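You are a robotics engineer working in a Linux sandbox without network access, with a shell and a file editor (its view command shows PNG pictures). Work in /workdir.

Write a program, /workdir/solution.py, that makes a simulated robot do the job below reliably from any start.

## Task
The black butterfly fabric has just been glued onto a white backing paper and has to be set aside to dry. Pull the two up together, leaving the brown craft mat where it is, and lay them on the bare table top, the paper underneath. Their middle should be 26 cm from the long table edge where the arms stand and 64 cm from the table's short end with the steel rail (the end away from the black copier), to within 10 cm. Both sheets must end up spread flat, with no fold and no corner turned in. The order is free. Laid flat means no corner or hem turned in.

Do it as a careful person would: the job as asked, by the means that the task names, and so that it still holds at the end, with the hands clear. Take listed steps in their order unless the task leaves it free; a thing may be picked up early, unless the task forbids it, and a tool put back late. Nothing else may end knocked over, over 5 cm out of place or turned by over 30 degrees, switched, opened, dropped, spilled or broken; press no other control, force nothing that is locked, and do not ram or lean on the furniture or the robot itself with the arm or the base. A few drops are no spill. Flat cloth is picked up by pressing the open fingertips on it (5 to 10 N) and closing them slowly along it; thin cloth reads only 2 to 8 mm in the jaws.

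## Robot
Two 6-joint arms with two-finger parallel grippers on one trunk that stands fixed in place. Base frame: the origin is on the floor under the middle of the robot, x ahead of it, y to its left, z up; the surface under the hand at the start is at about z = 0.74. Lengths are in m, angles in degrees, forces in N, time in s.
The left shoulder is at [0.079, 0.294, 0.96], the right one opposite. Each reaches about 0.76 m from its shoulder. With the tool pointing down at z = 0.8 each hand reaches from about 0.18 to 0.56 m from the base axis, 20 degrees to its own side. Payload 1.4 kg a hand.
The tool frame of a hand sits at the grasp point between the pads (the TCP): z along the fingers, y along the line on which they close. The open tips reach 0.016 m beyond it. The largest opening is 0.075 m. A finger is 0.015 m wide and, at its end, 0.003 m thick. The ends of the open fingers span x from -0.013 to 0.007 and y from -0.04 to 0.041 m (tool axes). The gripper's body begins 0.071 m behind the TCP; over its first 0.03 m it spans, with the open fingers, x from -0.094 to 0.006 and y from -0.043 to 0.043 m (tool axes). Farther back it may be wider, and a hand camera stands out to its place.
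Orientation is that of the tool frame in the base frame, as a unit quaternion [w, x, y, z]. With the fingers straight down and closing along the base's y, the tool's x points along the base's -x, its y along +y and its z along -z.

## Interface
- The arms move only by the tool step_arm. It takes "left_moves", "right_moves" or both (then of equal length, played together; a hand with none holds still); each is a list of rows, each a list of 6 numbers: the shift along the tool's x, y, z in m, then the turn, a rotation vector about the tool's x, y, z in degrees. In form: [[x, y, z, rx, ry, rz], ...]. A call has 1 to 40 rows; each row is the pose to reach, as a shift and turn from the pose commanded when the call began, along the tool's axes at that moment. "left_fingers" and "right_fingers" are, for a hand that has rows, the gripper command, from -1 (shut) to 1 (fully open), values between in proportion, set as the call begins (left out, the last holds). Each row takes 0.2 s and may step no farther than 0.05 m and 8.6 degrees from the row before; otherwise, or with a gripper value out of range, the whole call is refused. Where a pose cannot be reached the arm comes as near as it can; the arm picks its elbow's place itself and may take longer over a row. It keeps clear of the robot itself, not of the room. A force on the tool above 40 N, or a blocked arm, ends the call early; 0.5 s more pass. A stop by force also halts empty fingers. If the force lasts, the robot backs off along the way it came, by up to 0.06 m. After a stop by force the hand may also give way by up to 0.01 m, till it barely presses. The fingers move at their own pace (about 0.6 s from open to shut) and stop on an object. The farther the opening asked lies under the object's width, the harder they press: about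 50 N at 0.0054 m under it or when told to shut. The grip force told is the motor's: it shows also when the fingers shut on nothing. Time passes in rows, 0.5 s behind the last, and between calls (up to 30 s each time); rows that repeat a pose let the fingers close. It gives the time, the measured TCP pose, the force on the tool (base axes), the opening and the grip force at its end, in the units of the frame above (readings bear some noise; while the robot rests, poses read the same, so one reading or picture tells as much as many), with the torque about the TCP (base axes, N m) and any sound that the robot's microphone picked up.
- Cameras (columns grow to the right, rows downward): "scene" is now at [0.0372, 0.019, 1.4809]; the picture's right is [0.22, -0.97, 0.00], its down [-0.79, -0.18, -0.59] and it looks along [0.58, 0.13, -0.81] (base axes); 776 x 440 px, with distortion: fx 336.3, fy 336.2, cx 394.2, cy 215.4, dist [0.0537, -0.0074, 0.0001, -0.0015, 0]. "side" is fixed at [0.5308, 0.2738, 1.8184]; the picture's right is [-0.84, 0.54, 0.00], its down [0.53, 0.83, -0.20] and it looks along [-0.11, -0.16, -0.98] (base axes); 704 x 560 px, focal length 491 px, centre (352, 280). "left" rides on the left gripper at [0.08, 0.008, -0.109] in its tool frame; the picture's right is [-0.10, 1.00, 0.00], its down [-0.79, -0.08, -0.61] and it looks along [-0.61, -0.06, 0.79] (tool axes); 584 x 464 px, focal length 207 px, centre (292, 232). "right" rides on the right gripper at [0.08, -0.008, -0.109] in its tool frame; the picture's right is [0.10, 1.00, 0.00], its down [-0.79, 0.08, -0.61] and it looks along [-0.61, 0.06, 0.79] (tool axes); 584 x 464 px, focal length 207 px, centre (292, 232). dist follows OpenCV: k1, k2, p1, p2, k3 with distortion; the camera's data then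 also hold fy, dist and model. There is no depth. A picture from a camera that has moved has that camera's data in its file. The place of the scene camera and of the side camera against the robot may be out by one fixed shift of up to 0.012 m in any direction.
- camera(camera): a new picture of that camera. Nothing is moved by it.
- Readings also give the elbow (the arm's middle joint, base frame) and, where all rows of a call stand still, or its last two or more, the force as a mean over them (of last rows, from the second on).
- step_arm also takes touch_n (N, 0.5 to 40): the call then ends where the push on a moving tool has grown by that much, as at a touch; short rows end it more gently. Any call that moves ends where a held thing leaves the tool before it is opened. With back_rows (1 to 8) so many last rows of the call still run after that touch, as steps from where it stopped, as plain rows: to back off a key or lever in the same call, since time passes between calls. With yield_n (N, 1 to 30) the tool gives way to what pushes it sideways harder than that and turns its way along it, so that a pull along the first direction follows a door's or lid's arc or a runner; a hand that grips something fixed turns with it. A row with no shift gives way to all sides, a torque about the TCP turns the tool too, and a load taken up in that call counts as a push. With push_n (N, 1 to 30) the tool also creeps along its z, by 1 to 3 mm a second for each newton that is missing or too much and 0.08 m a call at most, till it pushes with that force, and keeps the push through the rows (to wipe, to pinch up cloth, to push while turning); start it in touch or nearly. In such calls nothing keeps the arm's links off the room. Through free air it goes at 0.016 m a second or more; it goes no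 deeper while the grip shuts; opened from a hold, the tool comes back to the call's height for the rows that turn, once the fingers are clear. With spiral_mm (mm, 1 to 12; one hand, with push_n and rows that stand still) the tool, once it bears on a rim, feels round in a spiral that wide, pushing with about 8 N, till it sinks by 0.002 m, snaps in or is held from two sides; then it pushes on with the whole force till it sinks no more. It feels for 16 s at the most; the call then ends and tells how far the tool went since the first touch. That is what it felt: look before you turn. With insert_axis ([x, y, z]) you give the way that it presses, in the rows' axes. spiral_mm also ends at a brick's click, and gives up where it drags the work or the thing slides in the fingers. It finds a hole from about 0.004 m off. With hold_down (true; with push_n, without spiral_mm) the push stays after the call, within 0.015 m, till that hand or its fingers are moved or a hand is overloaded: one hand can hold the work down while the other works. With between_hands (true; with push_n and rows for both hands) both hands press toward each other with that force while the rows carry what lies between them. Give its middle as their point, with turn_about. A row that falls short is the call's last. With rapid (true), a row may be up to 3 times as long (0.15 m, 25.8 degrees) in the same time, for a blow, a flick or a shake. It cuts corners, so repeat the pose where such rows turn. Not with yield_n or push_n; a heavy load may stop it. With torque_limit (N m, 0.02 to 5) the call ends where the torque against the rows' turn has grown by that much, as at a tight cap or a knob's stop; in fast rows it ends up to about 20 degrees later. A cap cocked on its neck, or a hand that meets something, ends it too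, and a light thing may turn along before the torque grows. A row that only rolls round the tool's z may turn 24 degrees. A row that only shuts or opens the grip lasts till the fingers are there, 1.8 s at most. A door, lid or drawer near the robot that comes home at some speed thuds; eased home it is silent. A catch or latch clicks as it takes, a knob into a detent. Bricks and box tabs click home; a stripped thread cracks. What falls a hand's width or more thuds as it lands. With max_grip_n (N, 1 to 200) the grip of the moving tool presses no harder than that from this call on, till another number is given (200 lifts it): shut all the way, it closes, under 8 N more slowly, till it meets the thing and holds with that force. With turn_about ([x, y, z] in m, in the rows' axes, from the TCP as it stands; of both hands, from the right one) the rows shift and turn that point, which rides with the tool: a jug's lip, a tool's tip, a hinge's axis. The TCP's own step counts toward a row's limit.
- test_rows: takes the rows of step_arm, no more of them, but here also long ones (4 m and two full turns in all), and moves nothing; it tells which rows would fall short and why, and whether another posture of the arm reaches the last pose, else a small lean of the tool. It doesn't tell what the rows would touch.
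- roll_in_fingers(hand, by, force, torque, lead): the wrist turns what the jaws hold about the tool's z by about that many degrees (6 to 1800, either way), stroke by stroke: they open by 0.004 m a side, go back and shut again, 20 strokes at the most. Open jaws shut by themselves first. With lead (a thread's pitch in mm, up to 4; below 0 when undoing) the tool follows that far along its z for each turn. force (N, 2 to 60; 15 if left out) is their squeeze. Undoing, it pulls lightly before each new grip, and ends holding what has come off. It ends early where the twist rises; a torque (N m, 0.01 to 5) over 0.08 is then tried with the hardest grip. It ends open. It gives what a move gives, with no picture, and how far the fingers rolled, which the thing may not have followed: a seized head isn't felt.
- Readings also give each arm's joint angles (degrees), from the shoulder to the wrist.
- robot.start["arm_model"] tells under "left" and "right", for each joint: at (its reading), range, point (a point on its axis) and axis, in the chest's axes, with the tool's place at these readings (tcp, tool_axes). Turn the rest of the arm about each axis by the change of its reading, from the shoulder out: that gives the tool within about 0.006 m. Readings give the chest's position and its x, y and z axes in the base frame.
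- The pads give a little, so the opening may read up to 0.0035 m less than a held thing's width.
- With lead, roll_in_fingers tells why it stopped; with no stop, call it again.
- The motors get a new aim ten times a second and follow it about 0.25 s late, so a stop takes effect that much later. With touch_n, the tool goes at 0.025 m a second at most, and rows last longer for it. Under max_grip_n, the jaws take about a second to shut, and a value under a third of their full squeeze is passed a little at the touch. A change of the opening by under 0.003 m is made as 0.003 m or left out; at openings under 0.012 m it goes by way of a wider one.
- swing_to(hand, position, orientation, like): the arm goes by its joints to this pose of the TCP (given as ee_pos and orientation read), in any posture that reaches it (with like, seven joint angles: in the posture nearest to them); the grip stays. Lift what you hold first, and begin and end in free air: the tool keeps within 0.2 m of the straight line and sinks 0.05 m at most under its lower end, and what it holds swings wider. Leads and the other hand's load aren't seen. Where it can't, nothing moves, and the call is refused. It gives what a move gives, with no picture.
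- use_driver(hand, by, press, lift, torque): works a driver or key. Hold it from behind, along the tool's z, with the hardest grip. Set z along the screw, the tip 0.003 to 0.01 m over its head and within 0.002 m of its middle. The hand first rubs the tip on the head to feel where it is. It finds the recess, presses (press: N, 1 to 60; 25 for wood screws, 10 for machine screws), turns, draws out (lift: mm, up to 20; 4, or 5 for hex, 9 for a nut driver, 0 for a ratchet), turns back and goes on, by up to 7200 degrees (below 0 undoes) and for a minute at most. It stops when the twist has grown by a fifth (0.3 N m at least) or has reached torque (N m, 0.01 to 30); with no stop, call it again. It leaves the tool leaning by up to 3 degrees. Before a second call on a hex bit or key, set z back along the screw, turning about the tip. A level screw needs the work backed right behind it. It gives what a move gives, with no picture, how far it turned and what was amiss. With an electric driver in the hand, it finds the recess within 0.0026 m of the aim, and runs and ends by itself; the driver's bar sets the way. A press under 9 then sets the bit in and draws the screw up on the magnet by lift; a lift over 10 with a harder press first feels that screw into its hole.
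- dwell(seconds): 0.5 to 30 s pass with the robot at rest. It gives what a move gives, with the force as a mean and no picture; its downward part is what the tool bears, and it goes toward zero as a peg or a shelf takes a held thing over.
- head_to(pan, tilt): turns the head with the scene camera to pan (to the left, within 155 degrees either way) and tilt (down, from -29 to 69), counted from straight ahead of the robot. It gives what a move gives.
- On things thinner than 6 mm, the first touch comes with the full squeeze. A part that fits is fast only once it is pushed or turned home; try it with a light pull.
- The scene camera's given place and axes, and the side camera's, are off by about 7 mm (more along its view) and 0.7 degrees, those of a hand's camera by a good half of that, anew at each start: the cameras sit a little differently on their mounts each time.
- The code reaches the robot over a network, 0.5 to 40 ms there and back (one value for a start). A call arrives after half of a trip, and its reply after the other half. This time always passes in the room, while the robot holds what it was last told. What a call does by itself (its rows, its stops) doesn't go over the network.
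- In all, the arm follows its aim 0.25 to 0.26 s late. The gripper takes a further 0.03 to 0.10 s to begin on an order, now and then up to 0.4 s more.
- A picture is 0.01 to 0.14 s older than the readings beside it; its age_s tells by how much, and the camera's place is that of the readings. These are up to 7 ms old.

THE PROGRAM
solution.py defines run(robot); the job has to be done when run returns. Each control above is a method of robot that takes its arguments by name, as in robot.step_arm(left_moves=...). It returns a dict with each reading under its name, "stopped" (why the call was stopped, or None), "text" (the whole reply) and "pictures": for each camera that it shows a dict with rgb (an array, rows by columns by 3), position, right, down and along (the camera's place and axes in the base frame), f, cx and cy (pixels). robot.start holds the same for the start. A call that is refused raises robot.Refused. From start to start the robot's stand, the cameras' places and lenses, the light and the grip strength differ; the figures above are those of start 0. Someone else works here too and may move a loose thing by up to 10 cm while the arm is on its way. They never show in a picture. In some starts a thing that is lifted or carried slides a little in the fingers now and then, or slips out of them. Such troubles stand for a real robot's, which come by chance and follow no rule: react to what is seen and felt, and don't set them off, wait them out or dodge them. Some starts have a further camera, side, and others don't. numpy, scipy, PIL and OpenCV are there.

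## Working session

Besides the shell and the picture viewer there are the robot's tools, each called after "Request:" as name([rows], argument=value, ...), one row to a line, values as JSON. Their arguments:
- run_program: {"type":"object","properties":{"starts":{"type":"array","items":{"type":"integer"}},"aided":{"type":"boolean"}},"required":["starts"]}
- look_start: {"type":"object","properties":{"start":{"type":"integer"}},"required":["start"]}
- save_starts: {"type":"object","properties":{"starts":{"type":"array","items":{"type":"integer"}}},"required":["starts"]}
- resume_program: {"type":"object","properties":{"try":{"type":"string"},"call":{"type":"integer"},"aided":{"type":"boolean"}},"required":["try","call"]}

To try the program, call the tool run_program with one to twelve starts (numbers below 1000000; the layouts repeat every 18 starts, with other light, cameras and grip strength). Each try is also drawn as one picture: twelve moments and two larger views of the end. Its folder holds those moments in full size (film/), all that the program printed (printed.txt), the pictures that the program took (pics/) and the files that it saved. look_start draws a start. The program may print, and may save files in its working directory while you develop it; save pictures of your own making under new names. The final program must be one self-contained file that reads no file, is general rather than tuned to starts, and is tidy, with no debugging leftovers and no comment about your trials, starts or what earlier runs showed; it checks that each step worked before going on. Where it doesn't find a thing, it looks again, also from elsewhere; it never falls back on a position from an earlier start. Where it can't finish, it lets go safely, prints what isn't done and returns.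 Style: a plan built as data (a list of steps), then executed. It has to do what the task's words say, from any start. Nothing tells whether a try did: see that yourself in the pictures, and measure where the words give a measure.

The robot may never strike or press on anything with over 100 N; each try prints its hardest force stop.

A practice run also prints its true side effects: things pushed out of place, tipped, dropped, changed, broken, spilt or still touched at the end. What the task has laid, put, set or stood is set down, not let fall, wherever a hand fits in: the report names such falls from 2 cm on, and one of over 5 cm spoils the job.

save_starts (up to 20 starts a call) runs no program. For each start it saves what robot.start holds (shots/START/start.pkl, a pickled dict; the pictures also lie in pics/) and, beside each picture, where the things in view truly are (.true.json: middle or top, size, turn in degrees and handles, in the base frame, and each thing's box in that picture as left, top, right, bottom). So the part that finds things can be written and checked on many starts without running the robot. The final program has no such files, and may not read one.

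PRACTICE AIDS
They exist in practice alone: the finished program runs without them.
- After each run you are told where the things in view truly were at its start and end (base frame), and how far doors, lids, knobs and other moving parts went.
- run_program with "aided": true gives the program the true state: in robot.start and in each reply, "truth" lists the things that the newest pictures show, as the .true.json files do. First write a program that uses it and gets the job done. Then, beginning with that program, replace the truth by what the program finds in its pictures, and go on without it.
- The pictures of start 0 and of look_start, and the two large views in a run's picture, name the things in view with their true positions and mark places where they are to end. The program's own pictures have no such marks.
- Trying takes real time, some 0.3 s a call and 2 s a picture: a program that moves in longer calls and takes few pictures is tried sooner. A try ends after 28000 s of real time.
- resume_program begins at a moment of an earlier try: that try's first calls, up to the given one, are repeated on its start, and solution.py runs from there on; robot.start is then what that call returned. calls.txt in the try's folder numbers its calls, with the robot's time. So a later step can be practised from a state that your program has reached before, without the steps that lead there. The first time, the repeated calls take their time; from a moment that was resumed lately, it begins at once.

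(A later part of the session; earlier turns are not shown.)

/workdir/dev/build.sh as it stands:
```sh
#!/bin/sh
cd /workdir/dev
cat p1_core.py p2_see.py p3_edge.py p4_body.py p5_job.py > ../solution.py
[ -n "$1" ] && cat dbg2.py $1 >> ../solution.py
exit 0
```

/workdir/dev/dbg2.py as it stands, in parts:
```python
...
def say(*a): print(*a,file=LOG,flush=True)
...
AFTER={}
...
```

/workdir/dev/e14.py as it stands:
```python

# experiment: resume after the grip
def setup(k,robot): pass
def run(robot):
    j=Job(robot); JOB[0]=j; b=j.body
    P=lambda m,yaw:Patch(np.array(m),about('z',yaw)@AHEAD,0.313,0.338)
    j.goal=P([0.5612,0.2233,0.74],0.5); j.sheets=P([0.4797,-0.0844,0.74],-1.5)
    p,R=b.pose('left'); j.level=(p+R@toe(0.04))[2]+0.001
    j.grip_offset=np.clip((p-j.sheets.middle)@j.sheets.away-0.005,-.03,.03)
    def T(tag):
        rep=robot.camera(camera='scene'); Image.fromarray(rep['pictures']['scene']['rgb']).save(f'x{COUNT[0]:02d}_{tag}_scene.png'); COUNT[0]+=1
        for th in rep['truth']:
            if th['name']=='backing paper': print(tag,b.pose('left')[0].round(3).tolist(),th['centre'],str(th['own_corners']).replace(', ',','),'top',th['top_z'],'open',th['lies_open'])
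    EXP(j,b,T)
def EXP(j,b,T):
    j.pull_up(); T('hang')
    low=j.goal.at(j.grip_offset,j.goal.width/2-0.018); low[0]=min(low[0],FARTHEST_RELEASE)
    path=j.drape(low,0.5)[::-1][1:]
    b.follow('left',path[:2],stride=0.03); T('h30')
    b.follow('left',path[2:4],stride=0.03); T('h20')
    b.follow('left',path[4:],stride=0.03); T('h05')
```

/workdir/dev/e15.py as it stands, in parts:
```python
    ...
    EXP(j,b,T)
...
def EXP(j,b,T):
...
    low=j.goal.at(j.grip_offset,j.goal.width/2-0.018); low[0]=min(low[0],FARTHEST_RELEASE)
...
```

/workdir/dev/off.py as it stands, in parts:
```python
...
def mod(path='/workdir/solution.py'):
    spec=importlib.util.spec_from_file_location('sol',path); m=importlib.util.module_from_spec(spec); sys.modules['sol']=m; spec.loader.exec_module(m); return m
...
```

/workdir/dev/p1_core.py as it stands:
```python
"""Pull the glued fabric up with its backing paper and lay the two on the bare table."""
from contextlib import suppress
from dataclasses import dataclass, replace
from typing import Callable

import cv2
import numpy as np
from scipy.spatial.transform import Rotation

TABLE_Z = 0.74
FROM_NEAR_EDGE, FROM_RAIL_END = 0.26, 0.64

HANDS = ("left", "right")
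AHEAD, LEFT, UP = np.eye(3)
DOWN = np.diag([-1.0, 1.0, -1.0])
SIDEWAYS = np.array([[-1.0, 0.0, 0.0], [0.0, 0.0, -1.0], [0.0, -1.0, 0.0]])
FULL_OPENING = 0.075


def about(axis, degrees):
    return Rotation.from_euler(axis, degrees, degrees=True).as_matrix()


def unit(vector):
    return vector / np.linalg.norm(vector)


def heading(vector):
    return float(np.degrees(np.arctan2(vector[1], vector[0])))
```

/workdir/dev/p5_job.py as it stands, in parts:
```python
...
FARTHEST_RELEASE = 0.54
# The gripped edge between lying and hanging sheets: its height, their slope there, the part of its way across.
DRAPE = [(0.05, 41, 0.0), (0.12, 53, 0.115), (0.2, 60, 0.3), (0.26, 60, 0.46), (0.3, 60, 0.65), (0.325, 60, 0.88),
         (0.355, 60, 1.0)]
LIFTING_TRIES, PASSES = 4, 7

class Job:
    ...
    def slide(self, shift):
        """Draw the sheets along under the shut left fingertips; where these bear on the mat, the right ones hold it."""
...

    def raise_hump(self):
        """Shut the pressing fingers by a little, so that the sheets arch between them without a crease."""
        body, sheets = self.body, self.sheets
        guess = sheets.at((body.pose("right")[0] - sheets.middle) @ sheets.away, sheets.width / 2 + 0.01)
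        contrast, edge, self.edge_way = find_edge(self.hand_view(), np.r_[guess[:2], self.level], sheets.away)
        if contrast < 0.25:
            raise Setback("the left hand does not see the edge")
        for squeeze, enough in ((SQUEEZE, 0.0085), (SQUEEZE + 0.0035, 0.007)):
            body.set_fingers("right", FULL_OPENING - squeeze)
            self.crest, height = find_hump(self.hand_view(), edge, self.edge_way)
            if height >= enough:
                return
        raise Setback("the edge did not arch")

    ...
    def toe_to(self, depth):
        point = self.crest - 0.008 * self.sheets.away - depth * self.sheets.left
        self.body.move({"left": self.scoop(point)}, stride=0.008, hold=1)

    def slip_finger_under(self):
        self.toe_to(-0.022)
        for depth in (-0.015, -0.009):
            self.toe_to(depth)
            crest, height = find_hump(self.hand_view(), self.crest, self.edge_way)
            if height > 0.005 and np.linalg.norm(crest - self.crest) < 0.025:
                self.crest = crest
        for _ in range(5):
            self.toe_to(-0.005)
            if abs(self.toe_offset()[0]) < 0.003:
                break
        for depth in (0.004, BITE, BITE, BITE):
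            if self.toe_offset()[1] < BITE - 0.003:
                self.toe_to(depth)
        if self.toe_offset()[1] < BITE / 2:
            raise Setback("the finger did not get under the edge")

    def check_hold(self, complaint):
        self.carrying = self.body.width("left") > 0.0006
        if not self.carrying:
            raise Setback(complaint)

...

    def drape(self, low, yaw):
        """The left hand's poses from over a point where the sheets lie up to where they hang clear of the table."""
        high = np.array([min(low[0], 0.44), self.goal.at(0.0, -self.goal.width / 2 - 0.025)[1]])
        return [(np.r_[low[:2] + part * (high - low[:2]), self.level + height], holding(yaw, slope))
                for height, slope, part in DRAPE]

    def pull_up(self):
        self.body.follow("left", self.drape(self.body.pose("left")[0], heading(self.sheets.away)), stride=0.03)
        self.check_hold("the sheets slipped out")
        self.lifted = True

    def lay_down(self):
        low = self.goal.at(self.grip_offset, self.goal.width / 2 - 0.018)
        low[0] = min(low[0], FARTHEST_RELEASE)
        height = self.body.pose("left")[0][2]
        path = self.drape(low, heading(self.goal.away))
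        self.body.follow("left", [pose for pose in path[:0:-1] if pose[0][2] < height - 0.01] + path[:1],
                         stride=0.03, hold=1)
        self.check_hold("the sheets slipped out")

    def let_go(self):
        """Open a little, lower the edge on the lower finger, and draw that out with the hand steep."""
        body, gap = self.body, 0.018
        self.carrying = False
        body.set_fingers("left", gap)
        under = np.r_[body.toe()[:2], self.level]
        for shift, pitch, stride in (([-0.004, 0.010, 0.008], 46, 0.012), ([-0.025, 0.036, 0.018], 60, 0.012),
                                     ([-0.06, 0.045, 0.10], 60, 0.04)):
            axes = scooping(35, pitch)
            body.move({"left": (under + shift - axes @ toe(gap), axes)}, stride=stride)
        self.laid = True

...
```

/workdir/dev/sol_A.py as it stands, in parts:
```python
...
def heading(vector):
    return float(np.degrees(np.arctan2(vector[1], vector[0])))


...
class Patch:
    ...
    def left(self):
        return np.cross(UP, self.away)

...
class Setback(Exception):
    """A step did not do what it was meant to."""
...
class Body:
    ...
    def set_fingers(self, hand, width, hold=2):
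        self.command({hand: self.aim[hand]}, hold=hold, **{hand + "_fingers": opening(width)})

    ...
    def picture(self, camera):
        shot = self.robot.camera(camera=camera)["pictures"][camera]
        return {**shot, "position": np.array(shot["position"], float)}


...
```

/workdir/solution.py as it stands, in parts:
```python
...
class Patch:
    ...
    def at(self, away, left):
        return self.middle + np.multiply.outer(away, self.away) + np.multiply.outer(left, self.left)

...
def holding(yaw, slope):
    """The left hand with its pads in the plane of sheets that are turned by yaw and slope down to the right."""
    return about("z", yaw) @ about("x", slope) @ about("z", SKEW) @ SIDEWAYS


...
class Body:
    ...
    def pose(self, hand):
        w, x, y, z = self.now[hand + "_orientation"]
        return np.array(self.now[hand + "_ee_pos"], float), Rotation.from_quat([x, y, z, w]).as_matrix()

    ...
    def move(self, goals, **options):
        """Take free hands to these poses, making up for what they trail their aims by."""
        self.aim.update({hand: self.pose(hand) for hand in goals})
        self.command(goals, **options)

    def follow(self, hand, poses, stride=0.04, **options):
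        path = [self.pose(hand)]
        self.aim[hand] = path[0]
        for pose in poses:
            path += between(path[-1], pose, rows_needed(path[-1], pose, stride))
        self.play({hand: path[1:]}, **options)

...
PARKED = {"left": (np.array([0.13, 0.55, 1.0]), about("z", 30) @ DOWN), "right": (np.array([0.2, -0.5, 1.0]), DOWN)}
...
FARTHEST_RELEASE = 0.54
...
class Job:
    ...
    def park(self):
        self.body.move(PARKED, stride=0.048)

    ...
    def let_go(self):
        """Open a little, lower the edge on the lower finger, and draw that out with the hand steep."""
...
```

Request:
resume_program(try="017_start103", call=42, aided=true)

```text
start 103: the program ran to its end; ended at 58 s after 8 calls; force stops 0; side effects: backing paper is still touched; brocade is still touched; picture: runs/018_start103/film.png
truly, at the start (base frame, m): backing paper middle [0.46, -0.266, 0.74], its own corners [[0.617, -0.092, 0.74], [0.303, -0.092, 0.74], [0.303, -0.44, 0.74], [0.617, -0.44, 0.74]], 100% lying open; craft table gluing end top [0.56, 0.21, 0.74], turned 180.0 degrees; butterfly fabric middle [0.46, -0.263, 0.741], its own corners [[0.617, -0.092, 0.741], [0.303, -0.092, 0.741], [0.303, -0.434, 0.741], [0.617, -0.434, 0.741]], 100% lying open; craft mat middle [0.488, -0.255, 0.74], its own corners [[0.673, -0.002, 0.74], [0.295, -0.008, 0.74], [0.303, -0.508, 0.74], [0.681, -0.502, 0.74]], 100% lying open
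truly, at the end (base frame, m): backing paper middle [0.509, 0.264, 0.755], its own corners [[0.696, 0.37, 0.793], [0.43, 0.407, 0.862], [0.302, 0.172, 0.74], [0.593, 0.054, 0.74]], 85% lying open; craft table gluing end top [0.56, 0.21, 0.74], turned 180.0 degrees; butterfly fabric middle [0.51, 0.266, 0.756], its own corners [[0.695, 0.37, 0.794], [0.43, 0.407, 0.862], [0.304, 0.177, 0.741], [0.595, 0.06, 0.741]], 84% lying open; craft mat middle [0.489, -0.255, 0.74], its own corners [[0.675, -0.003, 0.74], [0.297, -0.008, 0.74], [0.304, -0.508, 0.74], [0.681, -0.503, 0.74]], 100% lying open; drying rack middle [0.535, 0.635, 0.751], turned 180.0 degrees; wiping sponge middle [0.85, 0.6, 0.754]; plastic spoon middle [0.462, -0.641, 0.746], turned 23.0 degrees; square acrylic block middle [0.498, -0.636, 0.744], turned -153.0 degrees; glue spreader middle [0.723, -0.388, 0.744], turned -172.0 degrees; daisy trim strand middle [0.618, -0.584, 0.755], turned -9.0 degrees; measuring spoon middle [0.585, -0.617, 0.747], turned -39.0 degrees; stirring stick middle [0.62, -0.578, 0.742], turned -154.0 degrees; glue pot middle [0.98, 0.45, 0.771], turned 180.0 degrees
truly, parts that move: lace daisy turns from -100 (shut) to 100 (open) degrees: 0 at the start, 0 to 0 on the way, 0 at the end; lace daisy turns from -100 (shut) to 100 (open) degrees: 0 at the start, 0 to 0 on the way, 0 at the end; lace daisy turns from -100 (shut) to 100 (open) degrees: 0 at the start, 0 to 0 on the way, 0 at the end; lace daisy turns from -100 (shut) to 100 (open) degrees: -0 at the start, -0 to -0 on the way, -0 at the end; lace daisy turns from -100 (shut) to 100 (open) degrees: -0 at the start, -0 to -0 on the way, -0 at the end; lace daisy turns from -100 (shut) to 100 (open) degrees: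 -0 at the start, -0 to -0 on the way, -0 at the end; lace daisy turns from -100 (shut) to 100 (open) degrees: 0 at the start, 0 to 0 on the way, 0 at the end; lace daisy turns from -100 (shut) to 100 (open) degrees: 0 at the start, 0 to 0 on the way, 0 at the end
hang [0.442, 0.029, 1.09] [0.441, 0.011, 0.925] [[0.59,0.025,1.105],[0.279,0.042,1.083],[0.293,-0.019,0.745],[0.603,0.032,0.758]] top 1.105 open 0.09
h30 [0.473, 0.15, 1.032] [0.47, 0.096, 0.878] [[0.617,0.185,1.034],[0.322,0.188,0.997],[0.335,-0.04,0.747],[0.575,0.162,0.74]] top 1.04 open 0.39
h20 [0.507, 0.269, 0.942] [0.5, 0.23, 0.812] [[0.657,0.269,0.959],[0.344,0.27,0.937],[0.328,0.137,0.74],[0.567,0.194,0.741]] top 0.959 open 0.47
h05 [0.547, 0.371, 0.794] [0.509, 0.264, 0.755] [[0.695,0.37,0.792],[0.43,0.408,0.863],[0.302,0.172,0.74],[0.593,0.054,0.74]] top 0.863 open 0.85
```

```bash
cd /workdir; python - <<'E'
s=open('dev/e14.py').read()
s=s[:s.index('def EXP(')]+'''NEW=[(0.05, 41, 0.0), (0.12, 53, 0.046), (0.2, 60, 0.14), (0.26, 60, 0.26), (0.315, 60, 0.465), (0.355, 60, 0.965), (0.37, 60, 1.0)]
def drape(j,low,run,yaw):
    high=np.array([min(low[0],0.44),low[1]-run])
    return [(np.r_[low[:2]+part*(high-low[:2]),j.level+h],holding(yaw,s)) for h,s,part in NEW]
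def EXP(j,b,T):
    b.move({'right':PARKED['right']})
    b.follow('left',drape(j,b.pose('left')[0],0.22,-1.5),stride=0.03); T('hang')
    low=j.goal.at(j.grip_offset,j.goal.width/2-0.018); low[0]=min(low[0],FARTHEST_RELEASE)
    path=drape(j,low,0.54,0.5)[::-1]
    b.follow('left',path[:3],stride=0.03); T('h315')
    b.follow('left',path[3:5],stride=0.03); T('h20')
    b.follow('left',path[5:],stride=0.03); T('h05')
    j.let_go(); j.park(); T('end')
'''
open('dev/e15.py','w').write(s)
E
dev/build.sh e15.py; tail -5 solution.py
```

```text
    path=drape(j,low,0.54,0.5)[::-1]
    b.follow('left',path[:3],stride=0.03); T('h315')
    b.follow('left',path[3:5],stride=0.03); T('h20')
    b.follow('left',path[5:],stride=0.03); T('h05')
    j.let_go(); j.park(); T('end')
```

Request:
resume_program(try="017_start103", call=42, aided=true)

```text
start 103: the program ran to its end; ended at 68 s after 15 calls; force stops 0; side effects: none; picture: runs/019_start103/film.png
truly, at the start (base frame, m): backing paper middle [0.46, -0.266, 0.74], its own corners [[0.617, -0.092, 0.74], [0.303, -0.092, 0.74], [0.303, -0.44, 0.74], [0.617, -0.44, 0.74]], 100% lying open; craft table gluing end top [0.56, 0.21, 0.74], turned 180.0 degrees; butterfly fabric middle [0.46, -0.263, 0.741], its own corners [[0.617, -0.092, 0.741], [0.303, -0.092, 0.741], [0.303, -0.434, 0.741], [0.617, -0.434, 0.741]], 100% lying open; craft mat middle [0.488, -0.255, 0.74], its own corners [[0.673, -0.002, 0.74], [0.295, -0.008, 0.74], [0.303, -0.508, 0.74], [0.681, -0.502, 0.74]], 100% lying open
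truly, at the end (base frame, m): backing paper middle [0.542, 0.217, 0.74], its own corners [[0.684, 0.403, 0.74], [0.371, 0.377, 0.74], [0.4, 0.03, 0.74], [0.713, 0.056, 0.74]], 100% lying open; craft table gluing end top [0.56, 0.21, 0.74], turned 180.0 degrees; butterfly fabric middle [0.542, 0.219, 0.741], its own corners [[0.684, 0.403, 0.741], [0.371, 0.377, 0.741], [0.399, 0.036, 0.741], [0.712, 0.062, 0.741]], 100% lying open; long acrylic block middle [0.36, -0.699, 0.746], turned -166.0 degrees; plastic spoon middle [0.462, -0.641, 0.746], turned 23.0 degrees; lace daisy middle [0.432, -0.7, 0.75], turned to 0.0 degrees (shut -100.0, open 100.0); lace daisy middle [0.445, -0.684, 0.75], turned to 0.0 degrees (shut -100.0, open 100.0); lace daisy middle [0.422, -0.718, 0.75], turned to 0.0 degrees (shut -100.0, open 100.0); lace daisy middle [0.416, -0.738, 0.75], turned to -0.0 degrees (shut -100.0, open 100.0); square acrylic block middle [0.498, -0.636, 0.744], turned -153.0 degrees; lace daisy middle [0.413, -0.758, 0.75], turned to -0.0 degrees (shut -100.0, open 100.0); lace daisy middle [0.412, -0.779, 0.75], turned to -0.0 degrees (shut -100.0, open 100.0); dabbing sponge middle [0.366, -0.821, 0.749]; lace daisy middle [0.413, -0.8, 0.75], turned to -0.0 degrees (shut -100.0, open 100.0)
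truly, parts that move: lace daisy turns from -100 (shut) to 100 (open) degrees: 0 at the start, 0 to 0 on the way, 0 at the end; lace daisy turns from -100 (shut) to 100 (open) degrees: 0 at the start, 0 to 0 on the way, 0 at the end; lace daisy turns from -100 (shut) to 100 (open) degrees: 0 at the start, 0 to 0 on the way, 0 at the end; lace daisy turns from -100 (shut) to 100 (open) degrees: -0 at the start, -0 to -0 on the way, -0 at the end; lace daisy turns from -100 (shut) to 100 (open) degrees: -0 at the start, -0 to -0 on the way, -0 at the end; lace daisy turns from -100 (shut) to 100 (open) degrees: -0 at the start, -0 to -0 on the way, -0 at the end; lace daisy turns from -100 (shut) to 100 (open) degrees: -0 at the start, -0 to -0 on the way, -0 at the end
hang [0.466, -0.049, 1.06] [0.475, -0.069, 0.891] [[0.626,-0.055,1.066],[0.313,-0.046,1.053],[0.335,-0.15,0.74],[0.643,-0.089,0.74]] top 1.066 open 0.23
h315 [0.464, -0.052, 1.061] [0.475, -0.072, 0.892] [[0.625,-0.062,1.069],[0.312,-0.044,1.053],[0.334,-0.151,0.74],[0.642,-0.089,0.74]] top 1.069 open 0.22
h20 [0.525, 0.295, 0.941] [0.532, 0.226, 0.805] [[0.674,0.315,0.951],[0.369,0.33,0.915],[0.394,0.072,0.74],[0.706,0.11,0.74]] top 0.951 open 0.65
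h05 [0.54, 0.374, 0.783] [0.542, 0.219, 0.744] [[0.686,0.397,0.773],[0.375,0.375,0.776],[0.398,0.035,0.74],[0.711,0.058,0.74]] top 0.784 open 0.99
end [0.127, 0.553, 1.001] [0.542, 0.217, 0.74] [[0.684,0.403,0.74],[0.371,0.377,0.74],[0.4,0.03,0.74],[0.713,0.056,0.74]] top 0.744 open 1.0
```

```bash
cd /workdir; cat dev/kin.py | head -60; cat dev/fake.py | head -60; grep -n "pull\|experi\| L p" runs/019_start103/log.txt | cut -c1-230 | head -8
```

```text
import numpy as np, pickle
from scipy.spatial.transform import Rotation as Rot
from scipy.optimize import least_squares
from lib import *
S=pickle.load(open('/workdir/shots/0/start.pkl','rb'))
CH=np.array(S['chest position'])
J=[0,1,3,4,5,6]
def fk(h,q,allp=False):
    m=S['arm_model'][h]; R=np.eye(3); t=np.zeros(3); pts=[]
    for k,j in enumerate(J):
        a=np.array(m['axis'][j]); p=np.array(m['point'][j])
        pts.append(R@p+t+CH)
        r=Rot.from_rotvec(a/np.linalg.norm(a)*np.radians(q[k]-m['at'][j])).as_matrix()
        t=t+R@(p-r@p); R=R@r
    P=R@np.array(m['tcp'])+t+CH; O=R@np.array(m['tool_axes']).T
    return (P,O,pts) if allp else (P,O)
def ik(h,p,R,q0=None):
    m=S['arm_model'][h]; rng=np.array(m['range'])[J]
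    def res(q):
        P,O=fk(h,q); return np.r_[(P-p)*100,Rot.from_matrix(O.T@R).as_rotvec()*20]
    best=None
    for s in ([q0] if q0 is not None else [np.array(m['at'])[J],[0,60,80,-30,90,0],[0,40,120,-60,90,0]]):
        r=least_squares(res,np.clip(s,rng[:,0]+.1,rng[:,1]-.1),bounds=(rng[:,0],rng[:,1]))
        if best is None or r.cost<best.cost: best=r
        if r.cost<1e-4: break
    return best.x, np.sqrt(2*best.cost)
if __name__=='__main__':
    print(fk('right',[26.9,50.0,82.2,48.2,90.0,27.1]))
    for tilt in (0,20,40,60,80,90):
        ok=[]
        for r in np.arange(0.05,0.8,0.02):
            q,e=ik('right',np.array([0.06+r,-0.3,0.757]),RY(-tilt)@DOWN)
            if e<0.05: ok.append((round(r,2),q.round().tolist()))
        print(tilt,ok[0],ok[-1])
"""Dry run: a kinematic stand-in that checks row limits and reach, replaying old pictures."""
import sys,pickle,os,importlib.util,numpy as np
sys.path.insert(0,'/workdir/dev')
from scipy.spatial.transform import Rotation as Rot
import kin
class Fake:
    class Refused(Exception): pass
    def __init__(s,k):
        s.start=pickle.load(open(f'/workdir/shots/{k}/start.pkl','rb')); s.now=dict(s.start); s.q={h:None for h in('left','right')}; s.t=0
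        off=[(0,0),(0.05,-0.05),(0.05,0)][k%3]
        s.C=np.array([[0.567,-0.042,0.74],[0.253,-0.042,0.74],[0.253,-0.39,0.74],[0.567,-0.39,0.74]])+[*off,0]
    def head_to(s,**k): return s.now
    def camera(s,camera):
        if s.t>11 and not hasattr(s,'m'): s.C=s.C+[0.01,0.17,0]; s.m=1
        return dict(pictures=s.start['pictures'],truth=[dict(name='backing paper',centre=s.C.mean(0).tolist(),own_corners=s.C.tolist(),top_z=0.74,lies_open=1)])
    def step_arm(s,**k):
        n=[]
        for h in('left','right'):
            rows=k.get(h+'_moves')
            if rows is None: assert h+'_fingers' not in k; continue
            n.append(len(rows)); assert 1<=len(rows)<=40,len(rows)
            q=s.now[h+'_orientation']; R=Rot.from_quat([*q[1:],q[0]]).as_matrix(); p=np.array(s.now[h+'_ee_pos']); prev=np.zeros(6)
            for r in rows:
                r=np.array(r); assert np.linalg.norm(r[:3]-prev[:3])<=0.05
                assert np.degrees((Rot.from_rotvec(prev[3:],degrees=True).inv()*Rot.from_rotvec(r[3:],degrees=True)).magnitude())<=8.6
                prev=r; P=p+R@r[:3]; O=R@Rot.from_rotvec(r[3:],degrees=True).as_matrix()
                s.q[h],e=kin.ik(h,P,O,s.q[h])
                if e>0.1: print('UNREACHABLE',round(s.t,1),h,P.round(3),round(e,2),s.q[h].round())
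            q=Rot.from_matrix(O).as_quat(); s.now[h+'_ee_pos']=P.tolist(); s.now[h+'_orientation']=[q[3],*q[:3]]
            s.now[h+'_ft_force']=[0,0,12]
            if h+'_fingers' in k: s.now[h+'_grip_width']=max(0.0016,(k[h+'_fingers']+1)*0.0375)
        assert len(set(n))==1
        s.t+=0.2*n[0]+0.5; s.now['time_s']=round(s.t,1)
        return dict(s.now)
if __name__=='__main__':
    os.makedirs('/tmp/fake',exist_ok=True); os.chdir('/tmp/fake')
    spec=importlib.util.spec_from_file_location('sol','/workdir/solution.py'); m=importlib.util.module_from_spec(spec); spec.loader.exec_module(m)
    m.trace_edge=lambda shot,mid,e,dbg=None:(mid,e,0.012,1.0)
    for k in sys.argv[1:]:
        f=Fake(int(k)); m.run(f); print(k,'time',f.t)
2: t=53.5 L p=[0.466,-0.0488,1.0599] aim-p=[-0.026,-0.093,0.046] z=[0.32,-0.48,-0.81] F=[-3.5,1.4,-1.8] M=[-0.06,0.0,-0.02] w=0.0015 toe=[0.4655,-0.0542,1.0433] 
3: t=54.5 L p=[0.4644,-0.0516,1.0609] aim-p=[0.029,0.175,-0.01] z=[0.33,-0.48,-0.81] F=[-2.8,2.4,-1.4] M=[-0.08,-0.01,-0.01] w=0.0015 toe=[0.464,-0.057,1.0443] 
4: t=57.9 L p=[0.5253,0.2953,0.9406] aim-p=[0.001,0.004,-0.005] z=[0.35,-0.45,-0.82] F=[-4.2,-1.3,-0.3] M=[0.01,0.13,0.05] w=0.0015 toe=[0.5252,0.2902,0.9239] 
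5: t=60.0 L p=[0.5399,0.3738,0.7828] aim-p=[0.0,0.001,0.003] z=[0.35,-0.7,-0.62] F=[-7.1,-4.9,1.8] M=[0.09,0.12,0.06] w=0.0015 toe=[0.5398,0.3635,0.7687] 
6: t=61.6 L p=[0.5413,0.374,0.7834] aim-p=[-0.001,0.0,0.002] z=[0.35,-0.7,-0.62] F=[-4.9,-3.6,1.7] M=[0.07,0.02,0.03] w=0.0177 toe=[0.5411,0.369,0.7632] 
7: t=62.9 L p=[0.5392,0.3804,0.7578] aim-p=[0.001,0.004,0.006] z=[0.39,-0.6,-0.7] F=[6.7,3.6,-2.3] M=[-0.02,0.02,-0.03] w=0.0174 toe=[0.5356,0.3741,0.7384] 
8: t=64.1 L p=[0.5219,0.41,0.7702] aim-p=[0.0,-0.004,0.003] z=[0.29,-0.4,-0.87] F=[4.4,2.4,-2.4] M=[-0.03,-0.07,0.0] w=0.0177 toe=[0.5158,0.4086,0.7504] 
9: t=65.2 L p=[0.492,0.4157,0.8563] aim-p=[-0.005,-0.0,-0.001] z=[0.29,-0.4,-0.87] F=[6.6,3.0,-2.4] M=[0.05,-0.04,0.05] w=0.0177 toe=[0.4859,0.4144,0.8365] 
```

```bash
cd /workdir/dev; cat > k6.py <<'E'
import numpy as np,kin
from off import mod
m=mod('/workdir/dev/sol_A.py')
print(np.array(kin.S['arm_model']['left']['range'])[kin.J])
print('fail pose',kin.ik('left',np.array([0.44,-0.14,1.105]),m.holding(-1.5,60)))
for z in (1.06,1.11):
  for x in (0.40,0.44,0.48):
    for slope in (30,40,50,60):
        q=None; last=None
        for y in np.arange(0.2,-0.35,-0.01):
            q,e=kin.ik('left',np.array([x,y,z]),m.holding(0,slope),q)
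            if e>0.05: break
            last=(round(y,2),q.round().tolist())
        print(z,x,slope,last)
E
python k6.py
```

```text
[[-148.  173.]
 [ -88.  118.]
 [   2.  175.]
 [ -88.   88.]
 [   2.  178.]
 [-118.  118.]]
fail pose (array([43.93226355, 51.2563419 , 13.7702533 , 72.39197155, 83.39280504,
       51.88405203]), np.float64(3.4375304843835153))
1.06 0.4 30 (np.float64(-0.29), [54.0, 58.0, 26.0, 34.0, 78.0, 72.0])
1.06 0.4 40 (np.float64(-0.24), [52.0, 53.0, 29.0, 46.0, 80.0, 66.0])
1.06 0.4 50 (np.float64(-0.19), [50.0, 52.0, 23.0, 62.0, 82.0, 60.0])
1.06 0.4 60 (np.float64(-0.13), [47.0, 47.0, 26.0, 72.0, 86.0, 53.0])
1.06 0.44 30 (np.float64(-0.26), [48.0, 61.0, 20.0, 38.0, 74.0, 70.0])
1.06 0.44 40 (np.float64(-0.21), [46.0, 58.0, 18.0, 53.0, 75.0, 63.0])
1.06 0.44 50 (np.float64(-0.15), [43.0, 52.0, 22.0, 63.0, 78.0, 55.0])
1.06 0.44 60 (np.float64(-0.09), [40.0, 50.0, 19.0, 76.0, 82.0, 48.0])
1.06 0.48 30 (np.float64(-0.22), [43.0, 63.0, 17.0, 40.0, 68.0, 67.0])
1.06 0.48 40 (np.float64(-0.16), [39.0, 54.0, 25.0, 51.0, 70.0, 58.0])
1.06 0.48 50 (np.float64(-0.1), [36.0, 54.0, 18.0, 67.0, 73.0, 49.0])
1.06 0.48 60 (np.float64(-0.03), [31.0, 50.0, 20.0, 77.0, 77.0, 40.0])
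1.11 0.4 30 (np.float64(-0.26), [52.0, 58.0, 14.0, 47.0, 76.0, 71.0])
1.11 0.4 40 (np.float64(-0.2), [49.0, 48.0, 25.0, 55.0, 77.0, 64.0])
1.11 0.4 50 (np.float64(-0.14), [45.0, 48.0, 17.0, 72.0, 80.0, 57.0])
1.11 0.4 60 (np.float64(-0.07), [41.0, 42.0, 22.0, 81.0, 83.0, 49.0])
1.11 0.44 30 (np.float64(-0.22), [46.0, 53.0, 24.0, 43.0, 71.0, 68.0])
1.11 0.44 40 (np.float64(-0.16), [42.0, 50.0, 21.0, 58.0, 72.0, 60.0])
1.11 0.44 50 (np.float64(-0.09), [38.0, 46.0, 20.0, 72.0, 74.0, 51.0])
1.11 0.44 60 (np.float64(-0.01), [32.0, 41.0, 24.0, 82.0, 77.0, 41.0])
1.11 0.48 30 (np.float64(-0.17), [38.0, 51.0, 27.0, 43.0, 65.0, 64.0])
1.11 0.48 40 (np.float64(-0.1), [34.0, 47.0, 25.0, 59.0, 66.0, 54.0])
1.11 0.48 50 (np.float64(-0.02), [27.0, 47.0, 18.0, 76.0, 68.0, 43.0])
1.11 0.48 60 None
```

```bash
cd /workdir/dev; cat > k7.py <<'E'
import numpy as np,kin
from off import mod
m=mod('/workdir/dev/sol_A.py')
for z in (0.99,1.02):
  for x in (0.48,0.50,0.52,0.54):
    out=[]
    for slope in (50,55,60):
        q=None; ok=[]
        for y in np.arange(0.45,-0.2,-0.01):
            q,e=kin.ik('left',np.array([x,y,z]),m.holding(0,slope),q)
            if e<0.05 and q[2]>15 and abs(q[3])<84: ok.append(round(float(y),2))
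        out.append((slope,ok and (ok[-1],ok[0])))
    print(z,x,out)
E
python k7.py
```

```text
0.99 0.48 [(50, (-0.16, 0.39)), (55, (-0.13, 0.4)), (60, (-0.11, 0.42))]
0.99 0.5 [(50, (-0.14, 0.38)), (55, (-0.11, 0.39)), (60, (-0.08, 0.4))]
0.99 0.52 [(50, (-0.11, 0.36)), (55, (-0.08, 0.37)), (60, (-0.05, 0.38))]
0.99 0.54 [(50, (-0.07, 0.33)), (55, (-0.04, 0.34)), (60, (-0.01, 0.34))]
1.02 0.48 [(50, (-0.14, 0.36)), (55, (-0.11, 0.37)), (60, (-0.08, 0.38))]
1.02 0.5 [(50, (-0.11, 0.34)), (55, (-0.08, 0.35)), (60, (-0.05, 0.36))]
1.02 0.52 [(50, (-0.08, 0.32)), (55, (-0.04, 0.33)), (60, (-0.01, 0.33))]
1.02 0.54 [(50, (-0.04, 0.3)), (55, (-0.0, 0.29)), (60, (0.04, 0.29))]
```

```bash
cd /workdir; python - <<'E'
p='dev/p5_job.py'; s=open(p).read()
a=s.index("# The gripped edge between"); b=s.index("LIFTING_TRIES, PASSES")
s=s[:a]+"""# The gripped edge on its way up or down: its height, the sheets' slope there, and the part of its way across.
# The top is under the sheets' width, so that the free edge always trails and cannot tuck under.
DRAPE = [(0.05, 41, 0.0), (0.12, 53, 0.15), (0.2, 60, 0.4), (0.25, 60, 0.7), (0.27, 60, 1.0)]
"""+s[b:]
a=s.index("    def drape(self"); b=s.index("    def let_go")
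s=s[:a]+'''    def release_point(self):
        point = self.goal.at(self.grip_offset, self.goal.width / 2 - 0.018)
        return np.array([min(point[0], FARTHEST_RELEASE), point[1]])

    def drape(self, low, yaw):
        """The left hand's poses from over a point where the sheets lie up to the top of its way."""
        high = self.release_point() - 0.26 * self.goal.left[:2]
        return [(np.r_[low + part * (high - low), self.level + height], holding(yaw, slope))
                for height, slope, part in DRAPE]

    def pull_up(self):
        self.body.follow("left", self.drape(self.body.pose("left")[0][:2], heading(self.sheets.away)), stride=0.03)
        self.check_hold("the sheets slipped out")
        self.lifted = True

    def lay_down(self):
        height = self.body.pose("left")[0][2]
        path = self.drape(self.release_point(), heading(self.goal.away))
        self.body.follow("left", [pose for pose in path[:0:-1] if pose[0][2] < height - 0.005] + path[:1],
                         stride=0.03, hold=1)
        self.check_hold("the sheets slipped out")

'''+s[b:]
open(p,'w').write(s)
E
cat > dev/v17.py <<'E'
def once(name,fault):
    f=getattr(Job,name); done=[]
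    def g(self,*a,**k):
        if done: return f(self,*a,**k)
        done.append(1); say('FAULT',name); return fault(self,f)
    g.__name__=name; setattr(Job,name,g)
def drop(j):
    j.body.set_fingers('left',0.015,hold=5); j.body.set_fingers('left',0.0,hold=4); j.body.picture('scene','dropped')
def setup(k,robot):
    global LIFTING_TRIES
    AFTER.update(slip_finger_under=['left'],pull_up=['scene'],lay_down=['scene'],back_off=['scene'])
    say('start',k)
    if k==3: once('slip_finger_under',lambda j,f:j.toe_to(-0.02))
    if k==4:
        def a(j,f): f(j); drop(j); j.check_hold('the sheets slipped out')
        once('pull_up',a)
    if k==5:
        def a(j,f):
            j.body.follow('left',j.drape(j.body.pose('left')[0][:2],heading(j.sheets.away))[:2],stride=0.03); drop(j); f(j)
        once('pull_up',a)
    if k==6: LIFTING_TRIES=0
    if k==8:
        def a(j,f):
            g=j.goal; j.goal=replace(g,middle=g.middle-[0.02,0.07,0]); f(j); j.goal=g
        once('lay_down',a)
    if k==9:
        def a(j,f): f(j); raise Setback('injected')
        once('raise_hump',a)
    if k==13:
        def a(j,f):
            f(j); j.slide(np.array([0.08,0.02,0])); j.pattern=None; j.body.picture('scene','preslid'); f(j)
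        once('survey',a)
E
dev/build.sh; python dev/fake2.py 0 1 2 4 5 9; dev/build.sh v17.py
```

```text
Done, 2 cm from the spot.
0 time 49.0
Done, 2 cm from the spot.
1 time 50.0
Done, 4 cm from the spot.
2 time 49.6
Done, 2 cm from the spot.
4 time 50.0
Done, 1 cm from the spot.
5 time 49.4
Done, 0 cm from the spot.
9 time 49.6
```

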